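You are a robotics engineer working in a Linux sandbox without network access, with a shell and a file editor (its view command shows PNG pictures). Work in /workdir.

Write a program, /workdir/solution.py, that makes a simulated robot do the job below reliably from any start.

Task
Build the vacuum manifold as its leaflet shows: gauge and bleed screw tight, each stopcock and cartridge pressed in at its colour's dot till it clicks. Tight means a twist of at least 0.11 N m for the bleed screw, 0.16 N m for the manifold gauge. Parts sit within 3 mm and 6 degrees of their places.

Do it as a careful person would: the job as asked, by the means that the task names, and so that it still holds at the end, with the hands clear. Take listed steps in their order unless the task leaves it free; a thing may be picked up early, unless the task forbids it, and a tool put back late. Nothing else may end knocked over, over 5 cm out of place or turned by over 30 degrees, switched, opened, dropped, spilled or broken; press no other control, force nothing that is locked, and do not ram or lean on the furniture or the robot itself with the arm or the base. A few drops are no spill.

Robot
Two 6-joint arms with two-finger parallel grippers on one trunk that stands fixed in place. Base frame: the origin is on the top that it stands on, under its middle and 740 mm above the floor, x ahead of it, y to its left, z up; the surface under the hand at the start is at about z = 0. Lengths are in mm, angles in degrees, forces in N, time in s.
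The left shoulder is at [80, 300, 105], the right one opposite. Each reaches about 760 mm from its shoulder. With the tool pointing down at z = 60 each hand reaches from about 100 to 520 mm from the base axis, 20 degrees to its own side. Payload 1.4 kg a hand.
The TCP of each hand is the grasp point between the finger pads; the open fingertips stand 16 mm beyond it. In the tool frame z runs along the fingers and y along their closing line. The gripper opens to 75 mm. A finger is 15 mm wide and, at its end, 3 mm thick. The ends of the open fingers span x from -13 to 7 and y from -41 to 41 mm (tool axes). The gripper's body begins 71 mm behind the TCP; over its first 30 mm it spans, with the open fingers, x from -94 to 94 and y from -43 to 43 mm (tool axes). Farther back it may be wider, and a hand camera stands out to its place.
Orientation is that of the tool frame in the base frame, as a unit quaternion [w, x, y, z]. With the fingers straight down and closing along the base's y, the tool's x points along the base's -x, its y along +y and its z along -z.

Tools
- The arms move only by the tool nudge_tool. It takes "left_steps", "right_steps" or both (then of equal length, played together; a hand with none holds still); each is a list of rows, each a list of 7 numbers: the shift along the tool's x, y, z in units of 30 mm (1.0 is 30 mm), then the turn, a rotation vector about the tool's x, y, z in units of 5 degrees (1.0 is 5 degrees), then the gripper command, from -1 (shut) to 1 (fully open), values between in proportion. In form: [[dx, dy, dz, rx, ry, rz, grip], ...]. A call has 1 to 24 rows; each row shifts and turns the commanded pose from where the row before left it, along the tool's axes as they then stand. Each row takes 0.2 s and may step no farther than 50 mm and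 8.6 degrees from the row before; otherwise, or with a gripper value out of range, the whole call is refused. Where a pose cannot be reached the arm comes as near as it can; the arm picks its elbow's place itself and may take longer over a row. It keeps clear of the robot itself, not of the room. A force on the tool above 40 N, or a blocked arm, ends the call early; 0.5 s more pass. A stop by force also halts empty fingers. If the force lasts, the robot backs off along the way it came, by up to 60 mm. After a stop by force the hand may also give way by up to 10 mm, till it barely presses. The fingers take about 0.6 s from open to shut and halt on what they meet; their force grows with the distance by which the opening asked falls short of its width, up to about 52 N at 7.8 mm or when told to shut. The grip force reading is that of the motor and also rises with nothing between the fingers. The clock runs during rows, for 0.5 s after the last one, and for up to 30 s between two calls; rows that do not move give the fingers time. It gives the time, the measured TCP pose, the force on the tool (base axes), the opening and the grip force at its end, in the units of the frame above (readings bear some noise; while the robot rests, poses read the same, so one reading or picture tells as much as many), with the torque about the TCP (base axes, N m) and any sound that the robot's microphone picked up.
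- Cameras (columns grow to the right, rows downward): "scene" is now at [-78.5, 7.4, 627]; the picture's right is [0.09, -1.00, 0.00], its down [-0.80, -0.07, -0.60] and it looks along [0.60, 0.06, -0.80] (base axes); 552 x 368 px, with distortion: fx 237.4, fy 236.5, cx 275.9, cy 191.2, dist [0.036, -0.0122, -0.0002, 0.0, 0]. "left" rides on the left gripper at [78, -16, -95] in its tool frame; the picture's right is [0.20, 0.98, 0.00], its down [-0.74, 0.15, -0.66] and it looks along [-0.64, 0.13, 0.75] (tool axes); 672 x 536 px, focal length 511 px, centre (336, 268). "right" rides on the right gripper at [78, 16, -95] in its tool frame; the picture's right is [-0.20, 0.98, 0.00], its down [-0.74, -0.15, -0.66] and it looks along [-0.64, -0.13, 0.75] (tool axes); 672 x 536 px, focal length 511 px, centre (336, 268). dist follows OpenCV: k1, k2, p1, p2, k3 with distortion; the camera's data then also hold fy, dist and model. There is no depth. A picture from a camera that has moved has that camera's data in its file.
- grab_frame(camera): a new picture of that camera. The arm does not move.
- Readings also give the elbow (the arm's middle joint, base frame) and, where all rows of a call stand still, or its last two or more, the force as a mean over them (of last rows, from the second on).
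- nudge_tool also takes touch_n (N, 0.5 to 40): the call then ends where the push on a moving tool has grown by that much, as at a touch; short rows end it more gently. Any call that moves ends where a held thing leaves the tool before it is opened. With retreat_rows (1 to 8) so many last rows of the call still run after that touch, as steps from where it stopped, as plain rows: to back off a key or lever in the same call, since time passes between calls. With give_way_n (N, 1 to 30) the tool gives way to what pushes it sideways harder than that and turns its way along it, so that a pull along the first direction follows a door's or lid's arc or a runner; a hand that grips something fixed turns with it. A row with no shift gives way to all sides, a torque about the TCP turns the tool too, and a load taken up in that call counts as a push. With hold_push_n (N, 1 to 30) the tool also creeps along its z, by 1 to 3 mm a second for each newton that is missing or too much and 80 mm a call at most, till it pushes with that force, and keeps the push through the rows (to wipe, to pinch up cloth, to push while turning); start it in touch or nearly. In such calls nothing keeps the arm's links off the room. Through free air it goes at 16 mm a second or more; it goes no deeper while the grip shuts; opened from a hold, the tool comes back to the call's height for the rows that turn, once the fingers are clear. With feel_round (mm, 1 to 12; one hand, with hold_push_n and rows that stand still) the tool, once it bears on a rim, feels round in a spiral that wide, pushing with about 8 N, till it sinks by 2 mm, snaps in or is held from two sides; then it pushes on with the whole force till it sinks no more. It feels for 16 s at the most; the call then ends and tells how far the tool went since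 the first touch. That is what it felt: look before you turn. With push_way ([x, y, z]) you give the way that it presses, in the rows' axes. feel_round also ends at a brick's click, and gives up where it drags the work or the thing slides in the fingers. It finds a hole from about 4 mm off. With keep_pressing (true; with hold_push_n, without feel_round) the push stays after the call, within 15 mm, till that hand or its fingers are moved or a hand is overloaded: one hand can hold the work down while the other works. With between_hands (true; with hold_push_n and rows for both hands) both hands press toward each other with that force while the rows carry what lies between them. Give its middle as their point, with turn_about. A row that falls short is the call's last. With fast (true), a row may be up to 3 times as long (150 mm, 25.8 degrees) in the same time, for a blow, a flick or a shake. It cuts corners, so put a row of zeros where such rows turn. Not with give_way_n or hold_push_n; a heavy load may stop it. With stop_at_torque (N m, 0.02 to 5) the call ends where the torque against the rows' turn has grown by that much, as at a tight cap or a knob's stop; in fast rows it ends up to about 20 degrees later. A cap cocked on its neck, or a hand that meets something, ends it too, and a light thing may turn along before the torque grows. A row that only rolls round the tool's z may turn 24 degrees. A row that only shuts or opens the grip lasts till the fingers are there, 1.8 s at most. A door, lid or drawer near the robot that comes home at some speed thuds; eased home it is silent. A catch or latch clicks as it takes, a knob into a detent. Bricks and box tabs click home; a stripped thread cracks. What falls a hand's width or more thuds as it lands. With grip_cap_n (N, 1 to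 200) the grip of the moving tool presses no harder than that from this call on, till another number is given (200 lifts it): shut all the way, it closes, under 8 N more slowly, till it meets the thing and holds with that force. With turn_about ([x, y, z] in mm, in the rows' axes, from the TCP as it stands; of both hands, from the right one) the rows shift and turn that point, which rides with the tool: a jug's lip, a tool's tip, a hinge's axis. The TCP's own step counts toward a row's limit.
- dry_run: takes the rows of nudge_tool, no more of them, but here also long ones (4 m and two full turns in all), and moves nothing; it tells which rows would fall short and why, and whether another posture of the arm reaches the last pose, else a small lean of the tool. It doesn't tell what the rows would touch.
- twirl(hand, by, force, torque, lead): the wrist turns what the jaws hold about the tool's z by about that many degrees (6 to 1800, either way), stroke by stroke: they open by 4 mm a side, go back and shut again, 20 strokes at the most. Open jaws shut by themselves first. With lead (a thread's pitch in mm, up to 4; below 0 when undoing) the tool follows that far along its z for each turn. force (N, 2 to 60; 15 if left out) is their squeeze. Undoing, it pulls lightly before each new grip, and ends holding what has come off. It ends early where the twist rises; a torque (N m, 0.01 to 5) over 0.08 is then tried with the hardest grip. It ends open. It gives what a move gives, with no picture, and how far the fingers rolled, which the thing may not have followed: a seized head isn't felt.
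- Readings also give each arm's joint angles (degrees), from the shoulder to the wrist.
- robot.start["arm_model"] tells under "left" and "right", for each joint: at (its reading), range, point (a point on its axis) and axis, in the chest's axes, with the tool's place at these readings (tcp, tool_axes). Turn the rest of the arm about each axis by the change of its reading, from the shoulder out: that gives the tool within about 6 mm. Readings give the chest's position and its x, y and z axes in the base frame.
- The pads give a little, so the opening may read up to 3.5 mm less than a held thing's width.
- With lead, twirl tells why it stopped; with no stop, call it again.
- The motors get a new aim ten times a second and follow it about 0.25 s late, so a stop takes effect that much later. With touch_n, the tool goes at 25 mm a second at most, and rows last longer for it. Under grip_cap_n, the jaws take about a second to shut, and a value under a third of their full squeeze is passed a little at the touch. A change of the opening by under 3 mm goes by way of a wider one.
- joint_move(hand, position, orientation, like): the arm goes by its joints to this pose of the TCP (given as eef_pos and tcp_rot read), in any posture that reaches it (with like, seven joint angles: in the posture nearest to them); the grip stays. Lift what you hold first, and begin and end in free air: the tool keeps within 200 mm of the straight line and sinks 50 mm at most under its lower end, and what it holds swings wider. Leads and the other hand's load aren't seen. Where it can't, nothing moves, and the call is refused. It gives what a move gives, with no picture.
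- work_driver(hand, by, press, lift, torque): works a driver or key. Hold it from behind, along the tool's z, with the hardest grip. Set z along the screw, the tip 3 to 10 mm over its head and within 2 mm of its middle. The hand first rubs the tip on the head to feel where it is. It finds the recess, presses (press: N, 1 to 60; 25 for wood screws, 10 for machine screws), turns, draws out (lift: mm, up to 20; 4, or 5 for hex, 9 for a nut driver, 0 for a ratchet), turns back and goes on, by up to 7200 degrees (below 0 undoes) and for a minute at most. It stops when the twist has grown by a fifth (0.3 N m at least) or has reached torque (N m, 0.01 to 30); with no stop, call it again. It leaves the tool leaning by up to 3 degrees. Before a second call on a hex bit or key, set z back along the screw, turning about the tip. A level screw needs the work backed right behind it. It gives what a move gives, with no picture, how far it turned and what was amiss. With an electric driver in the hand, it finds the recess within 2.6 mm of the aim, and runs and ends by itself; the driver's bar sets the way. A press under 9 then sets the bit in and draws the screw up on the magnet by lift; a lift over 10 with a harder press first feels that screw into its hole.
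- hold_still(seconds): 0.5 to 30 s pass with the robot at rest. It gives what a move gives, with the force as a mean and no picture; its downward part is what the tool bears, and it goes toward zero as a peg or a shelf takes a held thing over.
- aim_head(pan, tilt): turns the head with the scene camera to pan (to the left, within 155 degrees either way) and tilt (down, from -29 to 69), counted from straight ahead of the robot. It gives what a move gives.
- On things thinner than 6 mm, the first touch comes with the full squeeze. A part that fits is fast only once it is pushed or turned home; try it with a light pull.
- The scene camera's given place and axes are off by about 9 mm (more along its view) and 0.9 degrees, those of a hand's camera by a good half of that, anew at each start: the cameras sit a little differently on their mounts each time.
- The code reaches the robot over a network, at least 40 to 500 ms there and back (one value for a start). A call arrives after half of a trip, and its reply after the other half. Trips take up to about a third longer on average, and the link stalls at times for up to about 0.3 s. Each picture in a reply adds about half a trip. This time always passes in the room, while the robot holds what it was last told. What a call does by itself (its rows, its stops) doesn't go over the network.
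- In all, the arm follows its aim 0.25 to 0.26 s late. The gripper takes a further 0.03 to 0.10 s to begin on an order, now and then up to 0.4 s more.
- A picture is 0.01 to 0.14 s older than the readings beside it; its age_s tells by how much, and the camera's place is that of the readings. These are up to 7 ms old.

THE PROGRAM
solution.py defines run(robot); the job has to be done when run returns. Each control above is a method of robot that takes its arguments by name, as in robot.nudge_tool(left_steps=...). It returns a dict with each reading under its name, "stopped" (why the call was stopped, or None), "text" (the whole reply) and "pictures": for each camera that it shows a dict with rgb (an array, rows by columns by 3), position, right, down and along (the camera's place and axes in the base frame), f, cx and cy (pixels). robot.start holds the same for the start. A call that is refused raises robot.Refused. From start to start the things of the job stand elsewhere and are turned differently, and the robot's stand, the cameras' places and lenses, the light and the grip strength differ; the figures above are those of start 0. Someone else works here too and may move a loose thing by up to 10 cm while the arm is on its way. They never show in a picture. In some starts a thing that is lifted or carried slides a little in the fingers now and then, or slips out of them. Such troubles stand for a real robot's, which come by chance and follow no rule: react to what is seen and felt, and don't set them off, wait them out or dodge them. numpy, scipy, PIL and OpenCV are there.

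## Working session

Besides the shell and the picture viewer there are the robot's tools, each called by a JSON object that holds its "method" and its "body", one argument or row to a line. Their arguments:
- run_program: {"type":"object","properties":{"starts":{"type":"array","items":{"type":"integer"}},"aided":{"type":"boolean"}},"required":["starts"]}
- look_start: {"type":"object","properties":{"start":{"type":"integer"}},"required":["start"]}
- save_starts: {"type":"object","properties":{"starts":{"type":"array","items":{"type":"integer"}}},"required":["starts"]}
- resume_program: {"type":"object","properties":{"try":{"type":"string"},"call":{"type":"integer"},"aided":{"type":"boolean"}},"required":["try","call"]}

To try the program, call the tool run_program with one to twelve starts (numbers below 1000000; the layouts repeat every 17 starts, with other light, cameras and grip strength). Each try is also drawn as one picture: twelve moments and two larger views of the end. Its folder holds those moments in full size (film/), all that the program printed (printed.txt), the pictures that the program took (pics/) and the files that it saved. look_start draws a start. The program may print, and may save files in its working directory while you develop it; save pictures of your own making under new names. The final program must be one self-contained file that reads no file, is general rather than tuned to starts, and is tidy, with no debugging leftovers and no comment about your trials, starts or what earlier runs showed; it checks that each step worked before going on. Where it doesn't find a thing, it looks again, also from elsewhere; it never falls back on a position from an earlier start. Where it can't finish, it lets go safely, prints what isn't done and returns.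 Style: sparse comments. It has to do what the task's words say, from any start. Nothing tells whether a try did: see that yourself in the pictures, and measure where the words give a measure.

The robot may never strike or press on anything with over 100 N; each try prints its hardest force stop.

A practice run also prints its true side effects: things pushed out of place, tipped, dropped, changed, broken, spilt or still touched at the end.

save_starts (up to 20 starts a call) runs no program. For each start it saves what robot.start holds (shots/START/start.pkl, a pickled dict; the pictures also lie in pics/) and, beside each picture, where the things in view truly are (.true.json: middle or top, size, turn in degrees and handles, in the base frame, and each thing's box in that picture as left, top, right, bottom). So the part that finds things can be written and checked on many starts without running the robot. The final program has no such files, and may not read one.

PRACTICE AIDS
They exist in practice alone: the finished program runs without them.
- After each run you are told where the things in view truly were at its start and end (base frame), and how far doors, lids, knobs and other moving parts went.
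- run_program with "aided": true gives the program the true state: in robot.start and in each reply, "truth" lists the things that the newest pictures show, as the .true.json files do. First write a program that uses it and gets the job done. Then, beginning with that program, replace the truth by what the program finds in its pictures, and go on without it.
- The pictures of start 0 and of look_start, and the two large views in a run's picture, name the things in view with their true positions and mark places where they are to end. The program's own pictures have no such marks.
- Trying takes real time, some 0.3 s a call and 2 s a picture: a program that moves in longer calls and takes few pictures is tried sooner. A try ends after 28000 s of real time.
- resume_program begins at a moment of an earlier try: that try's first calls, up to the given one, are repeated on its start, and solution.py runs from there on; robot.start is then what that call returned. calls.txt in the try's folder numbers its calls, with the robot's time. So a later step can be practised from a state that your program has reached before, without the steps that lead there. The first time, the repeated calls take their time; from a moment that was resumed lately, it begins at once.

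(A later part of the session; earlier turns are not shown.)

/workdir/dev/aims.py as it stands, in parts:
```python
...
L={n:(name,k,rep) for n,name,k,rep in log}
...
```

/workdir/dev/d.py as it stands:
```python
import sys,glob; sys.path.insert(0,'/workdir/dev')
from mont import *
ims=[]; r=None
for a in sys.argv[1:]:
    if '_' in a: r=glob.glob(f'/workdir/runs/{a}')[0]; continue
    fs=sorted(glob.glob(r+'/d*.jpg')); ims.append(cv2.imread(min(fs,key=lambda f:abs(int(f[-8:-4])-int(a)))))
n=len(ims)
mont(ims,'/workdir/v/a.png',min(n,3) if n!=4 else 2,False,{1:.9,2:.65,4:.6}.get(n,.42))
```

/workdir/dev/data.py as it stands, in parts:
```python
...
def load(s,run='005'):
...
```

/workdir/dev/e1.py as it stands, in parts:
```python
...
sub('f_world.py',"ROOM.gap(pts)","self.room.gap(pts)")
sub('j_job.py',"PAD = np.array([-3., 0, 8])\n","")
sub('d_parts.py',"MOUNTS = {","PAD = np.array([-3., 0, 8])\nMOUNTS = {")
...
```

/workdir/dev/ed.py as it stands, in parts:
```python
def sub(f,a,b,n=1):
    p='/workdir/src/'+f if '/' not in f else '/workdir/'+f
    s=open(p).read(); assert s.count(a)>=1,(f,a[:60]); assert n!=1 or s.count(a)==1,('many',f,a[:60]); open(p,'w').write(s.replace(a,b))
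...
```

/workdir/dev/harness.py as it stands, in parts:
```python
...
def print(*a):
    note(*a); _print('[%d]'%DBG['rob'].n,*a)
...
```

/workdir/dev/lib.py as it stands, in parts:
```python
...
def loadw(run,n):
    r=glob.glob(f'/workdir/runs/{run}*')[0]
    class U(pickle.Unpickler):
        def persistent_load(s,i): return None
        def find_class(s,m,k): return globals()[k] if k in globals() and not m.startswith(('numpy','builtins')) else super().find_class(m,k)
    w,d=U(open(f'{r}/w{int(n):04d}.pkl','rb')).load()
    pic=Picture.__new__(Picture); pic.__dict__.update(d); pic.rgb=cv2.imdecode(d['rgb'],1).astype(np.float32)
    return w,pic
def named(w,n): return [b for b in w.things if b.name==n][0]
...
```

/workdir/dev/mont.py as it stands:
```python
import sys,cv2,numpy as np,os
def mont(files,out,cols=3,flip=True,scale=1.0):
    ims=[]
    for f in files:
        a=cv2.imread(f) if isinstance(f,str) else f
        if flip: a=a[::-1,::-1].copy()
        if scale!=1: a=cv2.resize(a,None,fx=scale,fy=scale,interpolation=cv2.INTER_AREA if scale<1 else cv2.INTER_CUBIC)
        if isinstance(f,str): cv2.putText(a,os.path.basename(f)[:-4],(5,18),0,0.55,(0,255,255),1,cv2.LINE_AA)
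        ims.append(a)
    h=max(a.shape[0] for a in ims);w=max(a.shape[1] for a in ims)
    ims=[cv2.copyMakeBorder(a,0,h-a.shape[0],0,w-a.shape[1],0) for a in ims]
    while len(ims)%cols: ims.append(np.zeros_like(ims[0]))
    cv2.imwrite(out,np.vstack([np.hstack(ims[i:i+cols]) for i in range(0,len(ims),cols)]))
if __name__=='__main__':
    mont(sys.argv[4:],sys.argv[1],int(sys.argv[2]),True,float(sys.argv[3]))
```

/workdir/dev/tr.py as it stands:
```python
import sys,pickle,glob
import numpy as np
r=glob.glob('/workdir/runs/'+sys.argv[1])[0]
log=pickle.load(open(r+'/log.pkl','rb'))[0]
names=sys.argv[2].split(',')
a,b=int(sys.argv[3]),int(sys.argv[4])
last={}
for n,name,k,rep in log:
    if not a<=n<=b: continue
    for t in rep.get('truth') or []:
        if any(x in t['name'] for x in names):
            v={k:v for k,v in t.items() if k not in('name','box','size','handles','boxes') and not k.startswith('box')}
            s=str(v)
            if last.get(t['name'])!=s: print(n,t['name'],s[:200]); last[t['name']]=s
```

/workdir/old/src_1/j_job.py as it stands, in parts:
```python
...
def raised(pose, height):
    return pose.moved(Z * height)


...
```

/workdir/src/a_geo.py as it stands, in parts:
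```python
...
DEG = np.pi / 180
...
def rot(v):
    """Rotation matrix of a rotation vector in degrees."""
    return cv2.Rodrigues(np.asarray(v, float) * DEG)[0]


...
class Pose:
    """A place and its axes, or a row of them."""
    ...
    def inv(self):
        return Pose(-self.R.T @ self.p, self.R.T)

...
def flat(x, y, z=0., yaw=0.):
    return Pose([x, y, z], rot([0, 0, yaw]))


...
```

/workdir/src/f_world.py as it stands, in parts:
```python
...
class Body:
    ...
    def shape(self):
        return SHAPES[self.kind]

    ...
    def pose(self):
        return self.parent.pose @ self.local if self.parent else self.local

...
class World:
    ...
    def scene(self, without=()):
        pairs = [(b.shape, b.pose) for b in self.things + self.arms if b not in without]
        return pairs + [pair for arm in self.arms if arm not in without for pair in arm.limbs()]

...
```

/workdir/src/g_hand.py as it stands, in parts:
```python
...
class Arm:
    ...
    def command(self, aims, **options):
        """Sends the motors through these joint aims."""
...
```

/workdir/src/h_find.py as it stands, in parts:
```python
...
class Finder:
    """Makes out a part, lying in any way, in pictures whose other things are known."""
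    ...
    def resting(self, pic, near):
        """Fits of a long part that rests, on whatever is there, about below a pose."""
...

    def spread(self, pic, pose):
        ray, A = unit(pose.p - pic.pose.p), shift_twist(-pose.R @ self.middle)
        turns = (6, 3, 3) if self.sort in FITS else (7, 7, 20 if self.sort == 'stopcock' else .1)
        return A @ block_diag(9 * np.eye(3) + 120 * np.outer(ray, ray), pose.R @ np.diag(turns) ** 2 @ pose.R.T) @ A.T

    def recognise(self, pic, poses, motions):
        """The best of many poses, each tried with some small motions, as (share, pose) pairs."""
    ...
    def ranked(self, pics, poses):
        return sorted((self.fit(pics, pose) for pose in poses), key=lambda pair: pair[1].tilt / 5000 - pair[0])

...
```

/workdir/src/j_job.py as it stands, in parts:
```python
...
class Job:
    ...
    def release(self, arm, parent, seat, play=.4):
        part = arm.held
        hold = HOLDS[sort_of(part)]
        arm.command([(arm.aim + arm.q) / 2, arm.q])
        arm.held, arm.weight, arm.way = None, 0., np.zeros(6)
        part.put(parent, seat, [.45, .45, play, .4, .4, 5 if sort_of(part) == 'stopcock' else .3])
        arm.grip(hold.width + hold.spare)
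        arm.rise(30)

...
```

```bash
cd /workdir; cat dev/aims.py; python dev/aims.py 025_start89 438 444; python dev/aims.py 025_start89 454 458;  python dev/aims.py 025_start89 480 484; python - <<'E'
import pickle,glob,re,numpy as np
np.set_printoptions(precision=1,suppress=True,linewidth=200)
rows=[]
for r in sorted(glob.glob('/workdir/runs/02[45]*')):
    log,A,_=pickle.load(open(r+'/log.pkl','rb')); A={a[0]:a for a in A}; L={l[0]:l for l in log}
    for n,name,k,rep in log:
        if 'heard: snap' in rep['text'] and n+2 in A and A[n+1][5] and not A[n+2][5]:
            a,b,c=A[n],A[n+1],A[n+2]
            rows.append(np.r_['stopcock' in a[5],'heard: pop' in L[n+1][3]['text'],a[4][:3],b[4][:3],b[6]-a[6],c[6]-b[6]])
rows=np.array(rows)
print(rows[rows[:,1]>0])
for k in(0,1):
    s=rows[(rows[:,0]==k)&(rows[:,1]==0)]; print(len(s)); print(np.percentile(s,[0,10,50,90,100],axis=0))
E
```

```text
import sys,pickle,glob,numpy as np
np.set_printoptions(precision=2,suppress=True,linewidth=220)
r=glob.glob('/workdir/runs/'+sys.argv[1])[0]; a,b=int(sys.argv[2]),int(sys.argv[3])
log,A,_=pickle.load(open(r+'/log.pkl','rb'))
L={n:(name,k,rep) for n,name,k,rep in log}
for n,side,aim,q,ft,held,p,R,hp,hR in A:
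    if a<=n<=b and L[n][0]=='nudge_tool':
        rep=L[n][2]
        print(n,len(L[n][1][side+'_steps']),'aim-q',aim-q,'p',p.round(1),'F',ft[:3].round(1),'T',ft[3:],'w',rep[side+'_gripper_width'],[l for l in rep['text'].split('\n') if l.startswith('heard')])
438 5 aim-q [-0.17  0.67  0.32  0.65 -0.61 -0.22] p [295.6  45.3 133.3] F [ 0.   0.6 -0.5] T [ 0.    0.03 -0.02] w 12.3 []
439 10 aim-q [-0.36 -0.84  1.18 -1.11 -0.46 -0.52] p [296.4  45.8 120.2] F [-0.3  1.9  2.1] T [-0.01  0.   -0.04] w 12.3 []
440 5 aim-q [-0.16  3.42  2.73  1.95 -0.96 -0.13] p [295.   45.  117.5] F [-1.7 -0.8 14.3] T [ 0.13 -0.11  0.03] w 12.3 ['heard: snap']
441 2 aim-q [-0.1   0.18  0.5  -0.29 -0.01 -0.09] p [295.   45.9 120.8] F [-0.9 -2.1 -1.2] T [ 0.   -0.04  0.  ] w 12.3 ['heard: pop']
442 3 aim-q [-0.19  0.18  0.5  -0.29 -0.11 -0.1 ] p [294.8  46.  120.8] F [-1.4 -0.8 -0.9] T [0.04 0.02 0.  ] w 27.3 []
443 8 aim-q [-0.14  0.69 -0.55  0.51 -0.32 -0.37] p [295.5  45.8 150.9] F [ 0.3 -0.2  0.4] T [-0.03  0.03 -0.04] w 27.3 []
454 2 aim-q [ 0.21 -0.45  0.55 -0.46  0.59  0.43] p [296.2  46.3 122.3] F [ 0.3 -1.   1.4] T [0.02 0.02 0.02] w 12.5 []
455 5 aim-q [ 0.    2.93  2.16  0.36  0.52 -0.03] p [296.2  47.4 120.1] F [-1.5 -0.1 12.1] T [-0.09 -0.04  0.02] w 12.5 ['heard: snap']
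456 2 aim-q [ 0.11  0.12  0.1  -0.02  0.19  0.  ] p [296.4  47.1 121.1] F [ 0.4 -1.3  1.6] T [-0.03 -0.02  0.04] w 12.5 []
457 3 aim-q [ 0.11  0.12  0.11 -0.01  0.1   0.  ] p [296.5  47.2 121.2] F [ 0.1 -0.5 -0.1] T [0.01 0.03 0.02] w 27.6 []
458 7 aim-q [-0.24  0.49 -0.53  0.33 -0.29 -0.35] p [296.4  47.6 150.3] F [-1.6  1.9 -0.1] T [-0.01 -0.02  0.  ] w 27.6 []
480 9 aim-q [-0.32 -0.51  0.29 -0.51 -0.44  0.15] p [297.8   7.2 127.3] F [ 1.   0.7 -0.2] T [-0.03  0.    0.02] w 12.2 []
481 5 aim-q [-0.09  3.6   2.2   3.48 -0.3  -0.24] p [297.3   5.9 124.8] F [-0.2  0.1 10.6] T [-0.02 -0.02 -0.05] w 12.2 ['heard: snap']
482 2 aim-q [-0.18  0.16  0.19  0.11 -0.01 -0.09] p [297.4   7.2 126.7] F [-0.2  0.2  0.1] T [0.   0.03 0.  ] w 12.2 ['heard: pop']
483 3 aim-q [-0.03  0.09  0.18 -0.01 -0.03 -0.07] p [297.6   6.5 126.3] F [-0.5 -1.4 -0.6] T [-0.01 -0.02 -0.02] w 27.1 []
484 7 aim-q [-0.18  0.54 -0.58  0.45 -0.29 -0.38] p [297.6   6.3 155.3] F [-0.3 -1.6 -0.8] T [-0.01  0.   -0.01] w 27.1 []
[[ 1.   1.   1.4 -0.4 10.6  0.   0.3 -0.5  2.  -0.   2.7 -0.7  0.2 -0.5]
 [ 1.   1.  -0.5  2.5  2.4 -0.5 -1.2  0.4 -0.2  0.  -0.4  0.   0.   0.2]
 [ 1.   1.  -1.1  0.1  6.5  0.5  0.1 -0.2  0.4  0.4  0.2 -0.1 -0.1 -0. ]
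 [ 1.   1.  -1.7 -0.8 14.3 -0.9 -2.1 -1.2  0.   0.8  3.3 -0.1  0.1  0. ]
 [ 1.   1.  -0.2  0.1 10.6 -0.2  0.2  0.1  0.1  1.3  1.9  0.2 -0.7 -0.5]]
84
[[ 0.   0.  -1.7 -1.6  1.4 -2.5 -3.5 -3.4 -0.6 -1.5  0.5 -1.3 -2.1 -4.4]
 [ 0.   0.  -1.1 -0.9  8.4 -1.5 -2.  -1.3 -0.2  0.5  1.1 -0.7 -1.1 -1.5]
 [ 0.   0.  -0.2  0.2  9.7 -0.2 -0.1  1.2  0.4  1.2  1.8 -0.1 -0.1 -0.1]
 [ 0.   0.   0.8  1.2 11.4  1.2  1.4  3.   1.2  2.   2.6  0.2  0.1  0.2]
 [ 0.   0.   1.6  2.3 13.4  2.6  3.4  4.2  1.7  2.6  3.2  0.5  0.3  2.5]]
68
[[ 1.   0.  -1.9 -1.9  0.6 -2.1 -3.8 -2.7 -0.3 -0.8 -0.2 -1.2 -1.5 -3.3]
 [ 1.   0.  -1.1 -1.2  9.2 -1.4 -2.3 -1.  -0.  -0.   1.2 -0.4 -0.8 -0.6]
 [ 1.   0.  -0.2 -0.1 11.6  0.   0.   0.6  0.7  0.5  1.9 -0.1 -0.1 -0.1]
 [ 1.   0.   1.1  1.  13.8  1.4  1.4  3.1  1.4  0.9  2.6  0.2  0.2  0.3]
 [ 1.   0.   2.1  2.1 15.5  2.   3.5  4.8  1.9  1.4  3.2  0.6  0.5  1.4]]
```

```bash
cd /workdir; grep -n -B12 -A14 "fell short; trying" runs/025_start100/notes.txt | cut -c1-260; grep -n -B14 -A22 "does not sit" runs/025_start94/notes.txt | cut -c1-200
```

```text
1-== insert call 36 369s cpu 57
2-  [37] plan right cost 10 [ 3.  -0.  25.5] [ 0.  0. -1.] False
3-  [45] before grip [-0.  -0.  -0.3  0.  -0.3 -0.1]
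4-  [48] in hand [-0.   0.  -0.7  0.1 -0.3 -0.1] 31.5
5-  [53] pic 53 left tray 0.52 n51 s0 BAD
6-  [53] route 145 -15.8
7-  [54] <nudge_tool> left hand out of reach, approached as far as the arm can: row 12 (row 12: the arm would meet the other arm; short by 6.0 mm and 1.0 degrees)
8-  [55] <nudge_tool> right hand out of reach, approached as far as the arm can: row 1 (row 1: the arm would meet the other arm; short by 3.0 mm and 1.0 degrees)
9:  [55] the right arm fell short; trying again
10-  [56] <nudge_tool> left hand out of reach, approached as far as the arm can: row 2 (row 2: the arm would meet the other arm; short by 4.0 mm and 0.0 degrees)
11-  [57] <nudge_tool> right hand out of reach, approached as far as the arm can: row 5 (row 5: the arm would meet the other arm; short by 6.0 mm and 0.0 degrees)
12-  [57] route 58 0.5
13-  [63] route 145 -43.7
14-  [65] hover [-0.  -0.2  2.   0.2 -0.3  0.2] [-1.0, -1.5, -0.5] False
15-  [67] down [ 0.4  0.1  0.2 -0.2 -0.1 -0.2] [1.1, 1.9, 1.0] False
16-  [68] pressed 4 [ 0.4 -0.1 -0.8 -0.3 -0.  -0.1] [0.7, 0.0, 2.6] False
17-  [72] left at [ 0.5  0.1  0.1  0.1 -0.1 -0.2] True
18-== vial 1 call 72 492s cpu 67
19-  [73] plan left cost 9 [-0. -3. 49.] [ 0.  0. -1.] False
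20-  [81] before grip [-1.   0.3  0.2  0.   0.2 -0.2]
21-  [84] in hand [ 0.2  0.4 -0.4 -0.7  1.  -0.3] 16.5
22-  [90] hover [-1.   1.2 21.4  0.9  0.5  0.1] [1.1, -1.7, 0.2] False
23-  [92] hover [-0.   0.1 20.3  0.7  0.7 -0.1] [0.6, 0.2, 0.5] False
35-  [146] hover [-1.7 -1.2 20.3  0.3  0.9 -0. ] [0.4, -0.3, -0.1] False
36-  [148] hover [ 0.3 -0.2 20.5  0.5  0.6  0.1] [-0.2, -0.9, 0.2] False
37-  [149] down [-0.8 -0.4 13.  -0.9 -0.6 -0.2] [-0.7, -1.2, 1.0] False
38-  [151] pressed 4 [-1.   0.1  0.2 -0.   0.  -0.2] [1.4, -0.2, 4.6] False
39-  [155] left at [ 1.1 -0.2  0.7  0.1  0.2 -0. ] True
40-== vial 4 call 155 731s cpu 79
41-  [156] plan left cost 12 [-0. -3. 49.] [ 0.  0. -1.] False
42-  [165] before grip [ 0.1  0.3 -0.8  0.   0.1  0.3]
43-  [168] in hand [-0.   0.6 -1.  -0.8  0.4  0.3] 16.8
44-  [174] hover [-0.  -0.5 19.5  0.3 -0.6 -0.1] [1.2, -2.3, 0.6] False
45-  [175] down [-0.7 -0.2 13.6 -0.4 -0.3  0. ] [0.1, 0.8, 0.5] False
46-  [177] pressed 4 [ 0.3  0.1 -0.1 -0.2 -0.1 -0.1] [-0.6, 0.6, 5.2] False
47-  [181] pic 181 vial 4 1.00 n55 s34 BAD
48-  [184] left at [ 0.6 -0.6  2.7  0.9 -1.4  0. ] True
49:  [184] the vial 4 does not sit in its place yet; trying again
50-  [198] examined 0.97 0.98 [315.6  64.2  45.1] 1.2 True
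51-  [202] mouth 99.8 0.906
52-  [202] plan right cost 15 [ 3.5 -2.  48.5] [-0.1  0.1 -1. ] False
53-  [209] pic 209 insert 0.60 n71 s39 BAD
54-  [212] before grip [-0.  -0.1 -0.  -0.2  0.2 -0.2]
55-  [215] pic 215 insert 0.37 n42 s8 BAD
56-  [215] in hand [-0.4  0.4 -0.2 -0.9 -0.6 -0.1] 16.7
57-  [218] pic 218 base 0.27 n21 s14 BAD
58-  [218] route 145 -16.0
59-  [221] pic 221 vial 4 0.91 n43 s41 BAD
60-  [224] pic 224 insert 0.54 n59 s18 BAD
61-  [225] hover [-0.1 -0.6 22.3 -1.6  0.9 -0.1] [0.9, 0.2, -1.5] False
62-  [226] down [-0.4  0.6 13.4  0.8 -0.6 -0.1] [1.0, 2.4, 0.2] False
63-  [228] pressed 4 [ 0.1 -0.4 -0.7  0.2  0.1 -0.2] [-0.9, -1.3, 4.0] False
64-  [232] pic 232 insert 0.52 n57 s16 BAD
65-  [232] left at [-0.4  0.  -0.4 -0.2  0.3  0. ] True
66-== chamber call 232 981s cpu 112
67-  [233] plan left cost 33 [-7.4  0.  69.2] [ 0.6  0.  -0.8] False
68-  [241] before grip [ 0.3 -0.5 -1.3 -0.3  0.1 -0.1]
69-  [244] in hand [-0.2  0.1 -2.  -0.4  0.2 -0.3] 57.8
70-  [244] route 141 -3.4
71-  [247] pic 247 right tray 0.46 n170 s3 BAD; base 0.00 n0 s0 BAD
```

```bash
cd /workdir; python dev/d.py 025_start94 181 184 209 224; python dev/tr.py 025_start94 "vial insert" 60 240 | head; grep -h "left at" runs/02[45]*/notes.txt | wc -l; for r in runs/02[45]*; do awk '/^==/{k=$2} /left at/{if(k=="vial")print}' $r/notes.txt; done | sed 's/.*left at \[//; s/\].*//' | awk '{print $3}' | sort -n | tr '\n' ' '
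```

```text
60 vial insert {'centre': [318.0, 7.0, 48.0], 'yaw': -88.0, 'tilt': 0, 'foot_top_z': [38.0, 57.0]}
61 vial insert {'centre': [311.0, 11.0, 34.0], 'yaw': -88.0, 'tilt': 6, 'foot_top_z': [21.0, 46.0]}
64 vial insert {'centre': [313.0, 11.0, 34.0], 'yaw': -88.0, 'tilt': 7, 'foot_top_z': [21.0, 46.0]}
65 vial insert {'centre': [316.0, 9.0, 22.0], 'yaw': -88.0, 'tilt': 5, 'foot_top_z': [11.0, 32.0]}
66 vial insert {'centre': [316.0, 9.0, 20.0], 'yaw': -89.0, 'tilt': 0, 'foot_top_z': [11.0, 29.0]}
69 vial insert {'centre': [316.0, 8.0, 20.0], 'yaw': -89.0, 'tilt': 0, 'foot_top_z': [11.0, 29.0]}
95 vial insert {'centre': [316.0, 9.0, 20.0], 'yaw': -89.0, 'tilt': 0, 'foot_top_z': [11.0, 29.0]}
123 vial insert {'centre': [316.0, 9.0, 20.0], 'yaw': -88.0, 'tilt': 0, 'foot_top_z': [11.0, 29.0]}
424
-0.7 -0.6 -0.6 -0.5 -0.4 -0.4 -0.4 -0.4 -0.4 -0.2 -0.2 -0.2 -0.2 -0.1 -0.1 -0.1 -0.1 -0.1 -0.1 -0. -0. -0. -0. 0. 0. 0. 0. 0. 0. 0. 0.1 0.1 0.1 0.1 0.1 0.1 0.1 0.1 0.1 0.1 0.2 0.2 0.2 0.2 0.2 0.2 0.2 0.2 0.2 0.2 0.2 0.2 0.2 0.3 0.3 0.3 0.3 0.3 0.3 0.3 0.3 0.3 0.3 0.3 0.3 0.3 0.3 0.3 0.4 0.4 0.4 0.4 0.4 0.4 0.4 0.4 0.4 0.4 0.4 0.4 0.4 0.5 0.5 0.5 0.5 0.6 0.6 0.6 0.6 0.6 0.6 0.7 0.7 0.8 0.8 1.3 2.7 
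```

View /workdir/v/a.png

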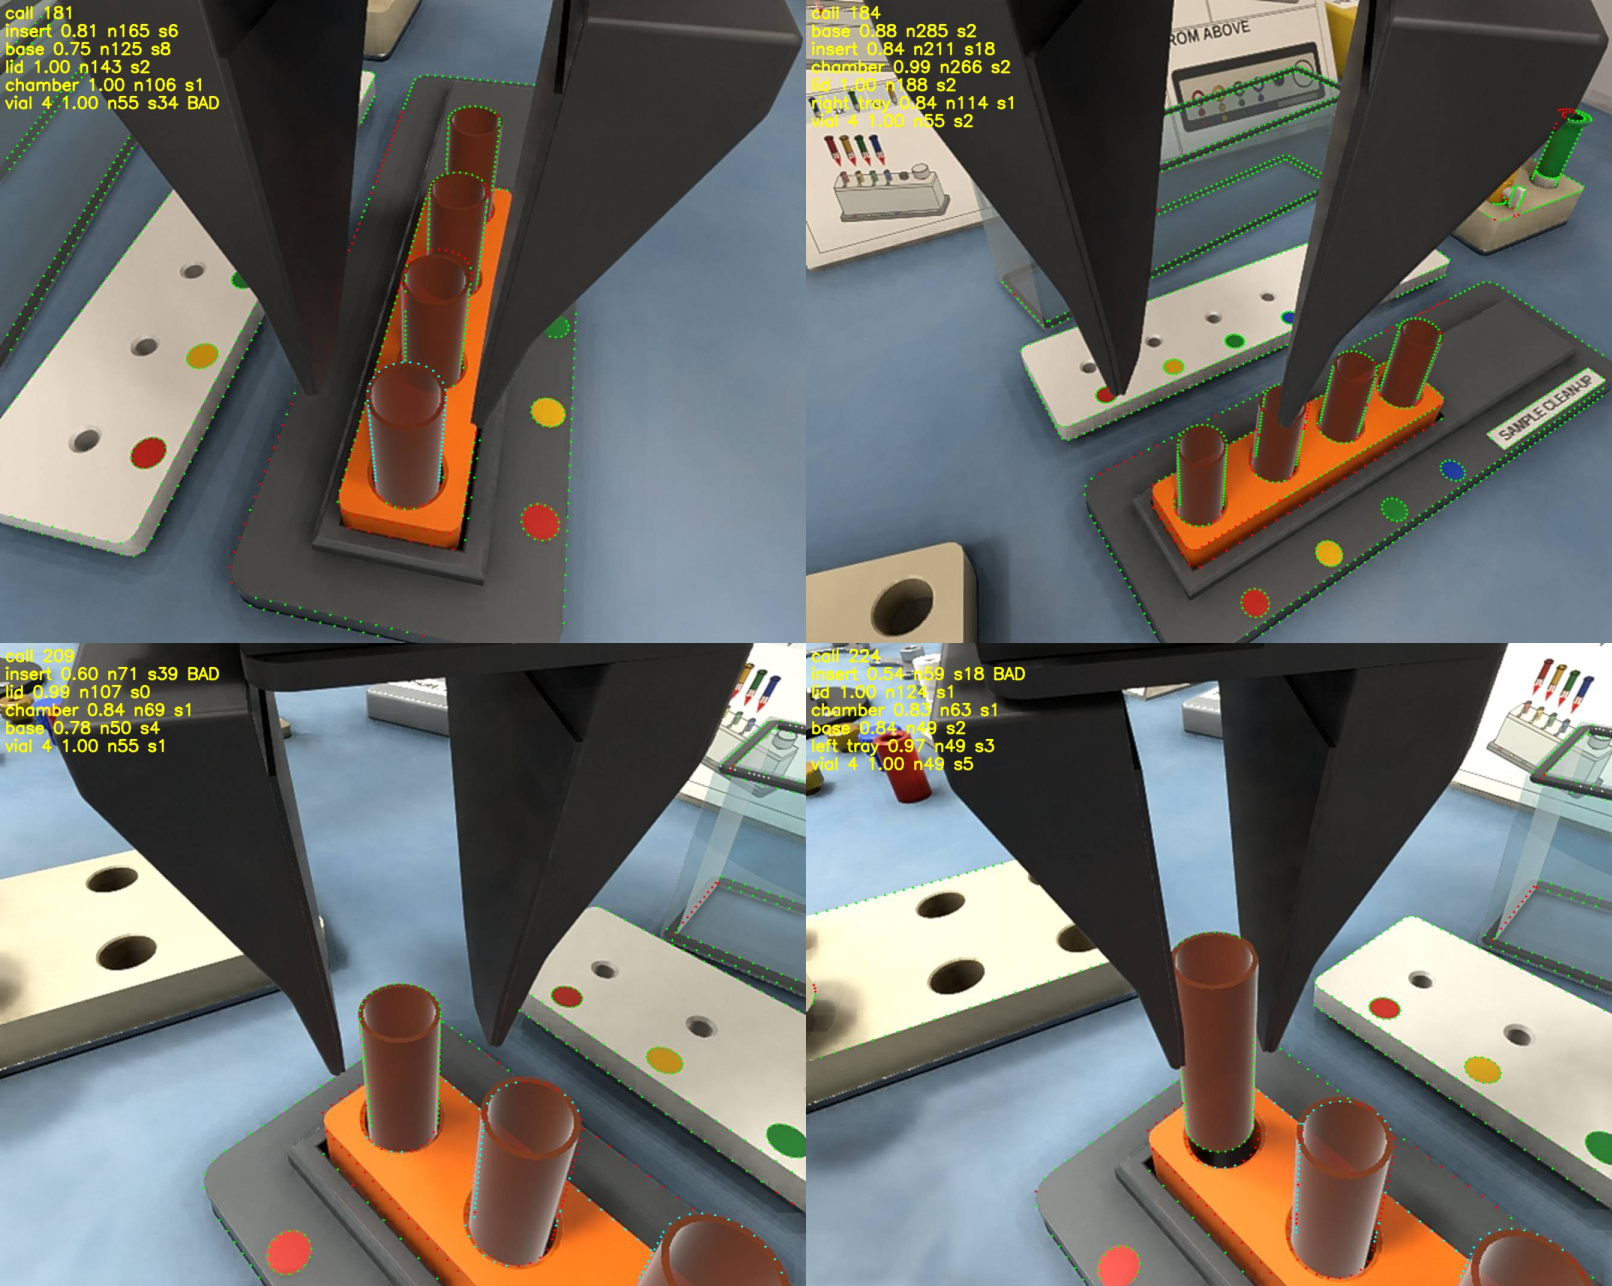

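```bash
cd /workdir; cat dev/ed.py; sed -n 1,100p src/a_geo.py; sed -n 1,58p src/e_vision.py; grep examined runs/023_start83/notes.txt; cat dev/dry.py
```

```text
def sub(f,a,b,n=1):
    p='/workdir/src/'+f if '/' not in f else '/workdir/'+f
    s=open(p).read(); assert s.count(a)>=1,(f,a[:60]); assert n!=1 or s.count(a)==1,('many',f,a[:60]); open(p,'w').write(s.replace(a,b))
def cut(f,a,b,new):
    p='/workdir/src/'+f if '/' not in f else '/workdir/'+f
    s=open(p).read(); i=s.index(a); j=s.index(b,i+1) if b else len(s); open(p,'w').write(s[:i]+new+s[j:])
import contextlib
import copy
import itertools
import re
from collections import Counter, namedtuple
from functools import lru_cache

import cv2
import numpy as np
from scipy.linalg import block_diag
from scipy.spatial import ConvexHull
from scipy.spatial.distance import cdist
from scipy.spatial.transform import Rotation

X, Y, Z = np.eye(3)
DEG = np.pi / 180


# ---------------------------------------------------------------- geometry

def unit(v):
    v = np.asarray(v, float)
    return v / np.maximum(np.linalg.norm(v, axis=-1, keepdims=True), 1e-12)


def norm(v):
    return float(np.linalg.norm(v))


def rot(v):
    """Rotation matrix of a rotation vector in degrees."""
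    return cv2.Rodrigues(np.asarray(v, float) * DEG)[0]


def rotvec(R):
    return cv2.Rodrigues(R)[0][:, 0] / DEG


def skew(v):
    return np.array([[0, -v[2], v[1]], [v[2], 0, -v[0]], [-v[1], v[0], 0.]])


def wrap(angle, period=360.):
    return (angle + period / 2) % period - period / 2


class Pose:
    """A place and its axes, or a row of them."""

    def __init__(self, p=(0, 0, 0), R=None):
        self.p = np.asarray(p, float)
        self.R = np.eye(3) if R is None else R

    def __matmul__(self, other):
        if isinstance(other, Pose):
            return Pose((self.R @ other.p[..., None])[..., 0] + self.p, self.R @ other.R)
        return other @ self.R.swapaxes(-1, -2) + (self.p if self.p.ndim == 1 else self.p[:, None])

    def inv(self):
        return Pose(-self.R.T @ self.p, self.R.T)

    def moved(self, d):
        """Shifted by d[:3] and turned by d[3:] about its own origin, in the outer axes."""
        return Pose(self.p + d[:3], rot(d[3:]) @ self.R if len(d) > 3 else self.R)

    def minus(self, other):
        return np.r_[self.p - other.p, rotvec(self.R @ other.R.T)]

    @property
    def yaw(self):
        return np.arctan2(self.R[1, 0], self.R[0, 0]) / DEG

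    @property
    def tilt(self):
        return np.arccos(np.clip(self.R[2, 2], -1, 1)) / DEG


def flat(x, y, z=0., yaw=0.):
    return Pose([x, y, z], rot([0, 0, yaw]))


def raised(pose, height):
    return pose.moved(Z * height)


def shift_twist(r):
    """Maps a small motion about one point to the same motion about a point r from it."""
    A = np.eye(6)
    A[:3, 3:] = -skew(r) * DEG
    return A


def turn_twist(R):
    return np.kron(np.eye(2), R)


def hand_axes(yaw, pitch=0.):
    """Fingers down, leaning by pitch towards the heading yaw; the camera is behind."""
    return rot([0, 0, yaw]) @ rot([0, -pitch, 0]) @ np.diag([-1., 1, -1])



# ---------------------------------------------------------------- pictures

def shade(rgb):
    return np.log(np.asarray(rgb, np.float32) + 14)


def contrast(d):
    """Shades with brightness counting less than hue."""
    return d - .55 * d.mean(-1, keepdims=True)


def lookup(image, uv):
    shape = uv.shape[:-1]
    uv = uv.reshape(shape[0], -1, 2).astype(np.float32)
    return cv2.remap(image, uv, None, cv2.INTER_LINEAR, borderMode=cv2.BORDER_REPLICATE).reshape(shape + (-1,))


def stated_pose(data):
    axes = np.array([data['right'], data['down'], data['along']]).T
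    return Pose(data['position'], Rotation.from_matrix(axes).as_matrix())


class Picture:
    def __init__(self, data, camera, grain=1.):
        self.grain = grain
        self.rgb = np.ascontiguousarray(data['rgb']).astype(np.float32)
        self.camera, self.pose = camera, camera.pose
        self.f = np.array([data['f'], data.get('fy', data['f'])])
        self.c = np.array([data['cx'], data['cy']]) - .5
        self.dist = np.array(data.get('dist', np.zeros(5)), float)
        self.size = np.array(self.rgb.shape[1::-1])
        self.blurs = {}

    def blurred(self, sigma):
        if sigma not in self.blurs:
            self.blurs[sigma] = contrast(shade(cv2.GaussianBlur(self.rgb, (0, 0), sigma)))
        return self.blurs[sigma]

    def thin_lines(self):
        """A copy that shows nothing but thin dark lines, painted as cords."""
        level = shade(cv2.GaussianBlur(self.rgb, (0, 0), .5)).mean(2)
        dark = np.tanh(cv2.morphologyEx(level, cv2.MORPH_BLACKHAT, np.ones((5, 5), np.uint8)) / .12)
        pic = copy.copy(self)
        pic.rgb, pic.blurs = (PANE + dark[..., None] * np.subtract(CORD, PANE)).astype(np.float32), {}
        return pic

    def project(self, pts):
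        c = (np.asarray(pts, float) - self.pose.p) @ self.pose.R
        xy = c[..., :2] / np.maximum(c[..., 2:], 1.)
        r2 = np.minimum((xy ** 2).sum(-1, keepdims=True), 3.)
        return xy * (1 + self.dist[0] * r2 + self.dist[1] * r2 * r2) * self.f + self.c

    def rays(self, uv):
        xy = seen = (np.asarray(uv, float) - self.c) / self.f
        for _ in range(4):
            r2 = (xy ** 2).sum(-1, keepdims=True)
  [119] examined 0.69 0.87 [456.5  31.9  45.3] 0.0 True
  [145] examined 0.91 0.93 [351.5  51.3  62.8] 0.2 True
  [202] examined 0.63 0.50 [359.9  61.6   4.2] 0.2 True
  [221] examined 0.73 0.49 [359.9  61.9   3.9] 1.0 True
  [243] examined 0.77 0.05 [274.1 179.6  74.4] 21.9 True
  [252] examined 1.00 0.48 [359.6  62.1   4.1] 2.7 True
  [322] examined 0.60 0.49 [359.8  62.    4.1] 0.2 True
  [333] examined 0.78 0.40 [323.6  42.   59.7] 18.2 True
  [351] examined 0.90 0.65 [359.5  62.4   3.7] 0.0 True
  [402] examined 0.67 0.06 [ 354.9 -265.5   34.6] 26.8 True
  [428] examined 0.68 0.55 [359.9  62.3   3.8] 0.5 True
  [441] examined 0.97 0.64 [359.7  62.3   3.5] 0.4 True
import sys,traceback; sys.path.insert(0,'/workdir/dev')
from s6 import *
import lib
out=[]
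lib.note=lambda *a: (out.append(a), print("     ",*a) if a[0]=="route" and os.environ.get("V") else 0)
import os
def send(s,rows,**k):
    s.moved_to(np.clip(s.aim-s.way*LAG-s.carrying(s.aim),*s.chain.range.T)); s.world.clicked|=bool(s.held and sort_of(s.held) in('stopcock','cartridge') and s.held.pose.p[2]<(65 if 'stopc' in s.held.kind else 113.5) and len(rows)==5)
    if len(rows)==2 and s.held and np.random.rand()<.3: s.world.clicked=False
    w=s.job.wanted if s.opening<s.job.wanted else s.opening
    s.reply={**s.reply,s.side+'_wrist_torque':np.array([0,0,.4])}
    s.width=w; s.job.calls+=1+len(rows)//25
    return not k
Arm.send=send; Arm.restate=lambda s:None; Arm.picture=lambda s:None
Arm.twist=lambda s,t:0
_carry=Job.carry
if os.environ.get('W'): Job.carry=lambda s,a,b,c,d,e:_carry(s,a,b,c,d,True)
_pick=Job.take
def pick(s,part,arm,grasp,steep):
    s.wanted=HOLDS[sort_of(part)].width; s.line.append('%s:%s%d'%(''.join(w[:2] if len(part.name.split())==1 else w[0] for w in part.name.split()),arm.side[0]+'!'*steep+'f'*bool(grasp.R[2,0]>.01),np.arccos(-grasp.R[2,2])/DEG+.5)); _pick(s,part,arm,grasp,steep)
Job.take=pick
Job.glance=lambda s,arm,*f:list(s.world.things)
Job.check_table=lambda s,*a:None
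_watch=Job.watch
def watch(s,*a):
    r=_watch(s,*a)
    if not r: s.line.append('NOWATCH')
    return r
Job.watch=watch
WALLS=[-464,-474,-418,-432,-486,-456,-442,-478,-474,-502,-448,-448,-470,-422,-488,-422,-438]
def placed(s,seed=0):
    st=pickle.load(open(f'shots/{s}/start.pkl','rb')); job=Job(Fake(st)); job.line=[]; job.wanted=0; job.calls=0
    P=truth_poses(json.load(open(f'shots/{s}/pics/000_scene.true.json'))['things'])
    for k in MAJOR: job.stock(k).local=P[k]
    job.world.put_wall(WALLS[s]+3); rng=np.random.default_rng(seed+s)
    for arm in job.world.arms:
        arm.job=job; arm.correct(rng.multivariate_normal(np.zeros(36),job.world.cov[arm.slot,arm.slot]))
    job.world.cov*=1e-4
    return job
if __name__=='__main__':
  for s in eval(sys.argv[1]):
    job=placed(s,int(sys.argv[2]) if sys.argv[2:] else 0); t=time.time(); lib.print=lambda *a: job.line.append('<<%s>>'%a[0])
    try:
        for arm in job.world.arms: job.park(arm)
        for step in LEAFLET: job.do(step)
        for arm in job.world.arms: job.park(arm)
    except Trouble as e: job.line.append('ENDED %s'%e)
    except Exception: traceback.print_exc()
    print(s,'%.0fs'%(time.time()-t),job.calls,' '.join(job.line),flush=True)
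```

```bash
cd /workdir; cp -r src old/src_10; cat > /tmp/e.py <<'E'
import sys; sys.path.insert(0,'/workdir/dev')
from ed import *
sub('j_job.py',"arm.command([(arm.aim + arm.q) / 2, arm.q])","arm.command([arm.q + (arm.aim - arm.q) * share for share in (.75, .5, .35, .25)])  # a tug would undo a click")
sub('h_find.py','''    def spread(self''','''    def on_edge(self, pic, near, reach):
        """Fits of a long part that stands on its long edge or leans, this far to either side of a pose."""
        under = flat(*(near @ self.middle)[:2], 0, near.yaw)
        poses = [under @ flat(dx, dy, 0, turn) @ Pose(R=rot(X * side * roll)) @ Pose(-self.middle)
                 for side, roll, dx, dy, turn in itertools.product(
                     (1, -1), range(45, 136, 15), (-30, 0, 30), range(-reach, reach + 1, 20), (-12, 0, 12))]
        motions = [[*under.R @ [dx, dy, 0], 0, 0, turn] for dx, dy, turn
                   in itertools.product(range(-12, 13, 6), np.linspace(-9, 9, 9), np.linspace(-5.3, 5.3, 9))]
        return self.recognise(pic, [raised(pose, 5 - (pose @ self.shape.skin)[:, 2].min()) for pose in poses], motions)

    def spread(self''')
E
python /tmp/e.py; cat > dev/v1.py <<'E'
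from lib import *
def P(n):
    w,p=loadw('024_start106',n); p.pose=p.camera.pose; p.others=w.scene(); return w,p
w0,_=loadw('024_start106',221); lid=named(w0,'lid')
w,h=P(225); lid=[m for m in w.members if getattr(m,'name','')=='lid'][0]; print('lost at',lid.pose.p,lid.pose.yaw, 'base',named(w,'base').pose.p,named(w,'base').pose.yaw)
f=Finder(w,lid); B=named(w,'base').pose
def show(t,fits,n=5):
    print(t)
    for s,p in fits[:n]:
        l=B.inv()@p; print('  %.2f'%s,l@(Z*12),'yaw %.0f roll %.0f pitch %.0f'%(l.yaw,np.arctan2(l.R[2,1],l.R[2,2])/DEG,l.R[2,0]/DEG))
t=time.time(); r=f.resting(h,lid.pose); show('resting %.0fs'%(time.time()-t),r)
t=time.time(); e=f.on_edge(h,lid.pose,100); show('edge %.0fs'%(time.time()-t),e)
for pair in((231,234),(425,428),(237,242)):
    pics=[P(n)[1] for n in pair]; c=[]
    for p in pics:
        t=time.time(); e=f.on_edge(p,r[0][1],40); show('%s edge %.0fs'%(pair,time.time()-t),e); c+=[q for _,q in e[:6]]
    show('both',f.ranked(pics,c))
E
cd dev; OMP_NUM_THREADS=1 python v1.py
```

```text
lost at [346.24 -35.32 128.07] -88.55811120771646 base [306.36 -53.2   -0.07] -86.59211702105758
resting 7s
  0.65 [-20.99  46.49  44.5 ] yaw 0 roll -28 pitch -1
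  0.59 [-23.04  45.14  38.6 ] yaw -3 roll -16 pitch 2
  0.47 [35.6   8.15 80.24] yaw -0 roll -5 pitch -1
  0.45 [-13.41  -5.68 100.82] yaw -2 roll -9 pitch 1
  0.43 [-60.37  55.43  30.31] yaw 2 roll -24 pitch -3
edge 5s
  1.00 [-23.05  53.72  27.37] yaw -2 roll -88 pitch 2
  0.99 [-28.13  84.03  14.85] yaw -0 roll -54 pitch 0
  1.00 [-23.03  53.34  27.38] yaw -2 roll -89 pitch 2
  0.99 [-21.8   53.04  28.28] yaw -1 roll -88 pitch 0
  0.99 [-21.69  52.58  28.5 ] yaw -1 roll -89 pitch 0
(231, 234) edge 3s
  0.94 [-21.62  72.31  22.71] yaw -1 roll -62 pitch 0
  0.93 [-27.42  67.05  36.84] yaw 3 roll -49 pitch -5
  0.93 [-20.88  51.72  28.6 ] yaw 0 roll -91 pitch -1
  0.91 [-21.68  57.04  28.59] yaw -2 roll -80 pitch 1
  0.86 [-33.83  63.57  41.3 ] yaw 3 roll -49 pitch -4
(231, 234) edge 3s
  0.99 [ 9.55 60.43 35.59] yaw -1 roll -75 pitch -0
  0.99 [ 9.05 53.88 33.76] yaw -1 roll -89 pitch 0
  0.99 [ 3.08 47.12 34.14] yaw -1 roll -105 pitch 0
  0.99 [-15.61  43.17  30.34] yaw -1 roll -121 pitch 1
  0.99 [ 3.16 42.46 32.73] yaw -1 roll -120 pitch 0
both
  0.95 [-18.8   56.21  23.29] yaw -1 roll -93 pitch -0
  0.93 [20.27 56.35 21.8 ] yaw -1 roll -93 pitch 0
  0.91 [-19.59  55.09  24.54] yaw -1 roll -94 pitch -0
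  0.87 [-5.8  61.12 20.77] yaw -1 roll -84 pitch -0
  0.80 [-7.4  67.84 20.99] yaw -1 roll -71 pitch -0
(425, 428) edge 3s
  0.99 [-8.37 77.32  4.07] yaw -3 roll -80 pitch 2
  0.99 [-19.47  57.36  20.7 ] yaw 0 roll -92 pitch -1
  0.99 [-20.3   52.79  28.07] yaw -1 roll -87 pitch 1
  0.99 [-17.1   63.64  13.2 ] yaw 1 roll -93 pitch -2
  0.99 [-22.31  49.37  30.6 ] yaw -1 roll -90 pitch -0
(425, 428) edge 3s
  0.98 [-4.44 64.71 33.37] yaw -0 roll -57 pitch -0
  0.98 [-21.08  48.42  32.1 ] yaw -0 roll -88 pitch -1
  0.98 [-21.65  54.95  31.84] yaw 2 roll -75 pitch -3
  0.98 [-21.51  54.45  33.42] yaw 2 roll -73 pitch -3
  0.96 [-25.51  75.82  26.5 ] yaw 5 roll -52 pitch -5
both
  0.99 [ -0.92  96.31 -23.29] yaw -0 roll -90 pitch 0
  0.98 [-21.65  50.65  29.73] yaw -1 roll -89 pitch 0
  0.98 [-21.65  50.59  29.69] yaw -1 roll -89 pitch 0
  0.98 [-21.65  50.59  29.62] yaw -1 roll -89 pitch 0
  0.98 [-21.65  50.54  29.57] yaw -1 roll -89 pitch 0
(237, 242) edge 4s
  0.99 [-21.46 101.49   2.36] yaw 4 roll -47 pitch -5
  0.98 [-23.95  50.19  31.86] yaw -2 roll -86 pitch 2
  0.98 [-21.81  50.65  29.27] yaw -1 roll -91 pitch -0
  0.98 [-20.57  49.33  28.35] yaw 1 roll -96 pitch -2
  0.97 [-25.91  73.65  21.84] yaw 1 roll -61 pitch -1
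(237, 242) edge 4s
  0.99 [-23.42  53.02  28.31] yaw 1 roll -91 pitch -4
  0.99 [-22.98  55.79  22.01] yaw 2 roll -93 pitch -5
  0.98 [-29.68  46.15  36.9 ] yaw 2 roll -97 pitch -5
  0.96 [-28.23  50.09  28.04] yaw 3 roll -98 pitch -7
  0.95 [-18.53  60.53  16.22] yaw 1 roll -89 pitch -4
both
  0.96 [-18.62  55.68  24.01] yaw -0 roll -91 pitch -1
  0.96 [-18.74  55.56  24.04] yaw -0 roll -91 pitch -1
  0.96 [-20.25  53.33  27.15] yaw -0 roll -92 pitch -1
  0.96 [-20.05  53.69  26.6 ] yaw -0 roll -92 pitch -1
  0.96 [-20.75  52.72  28.14] yaw -0 roll -92 pitch -1
```

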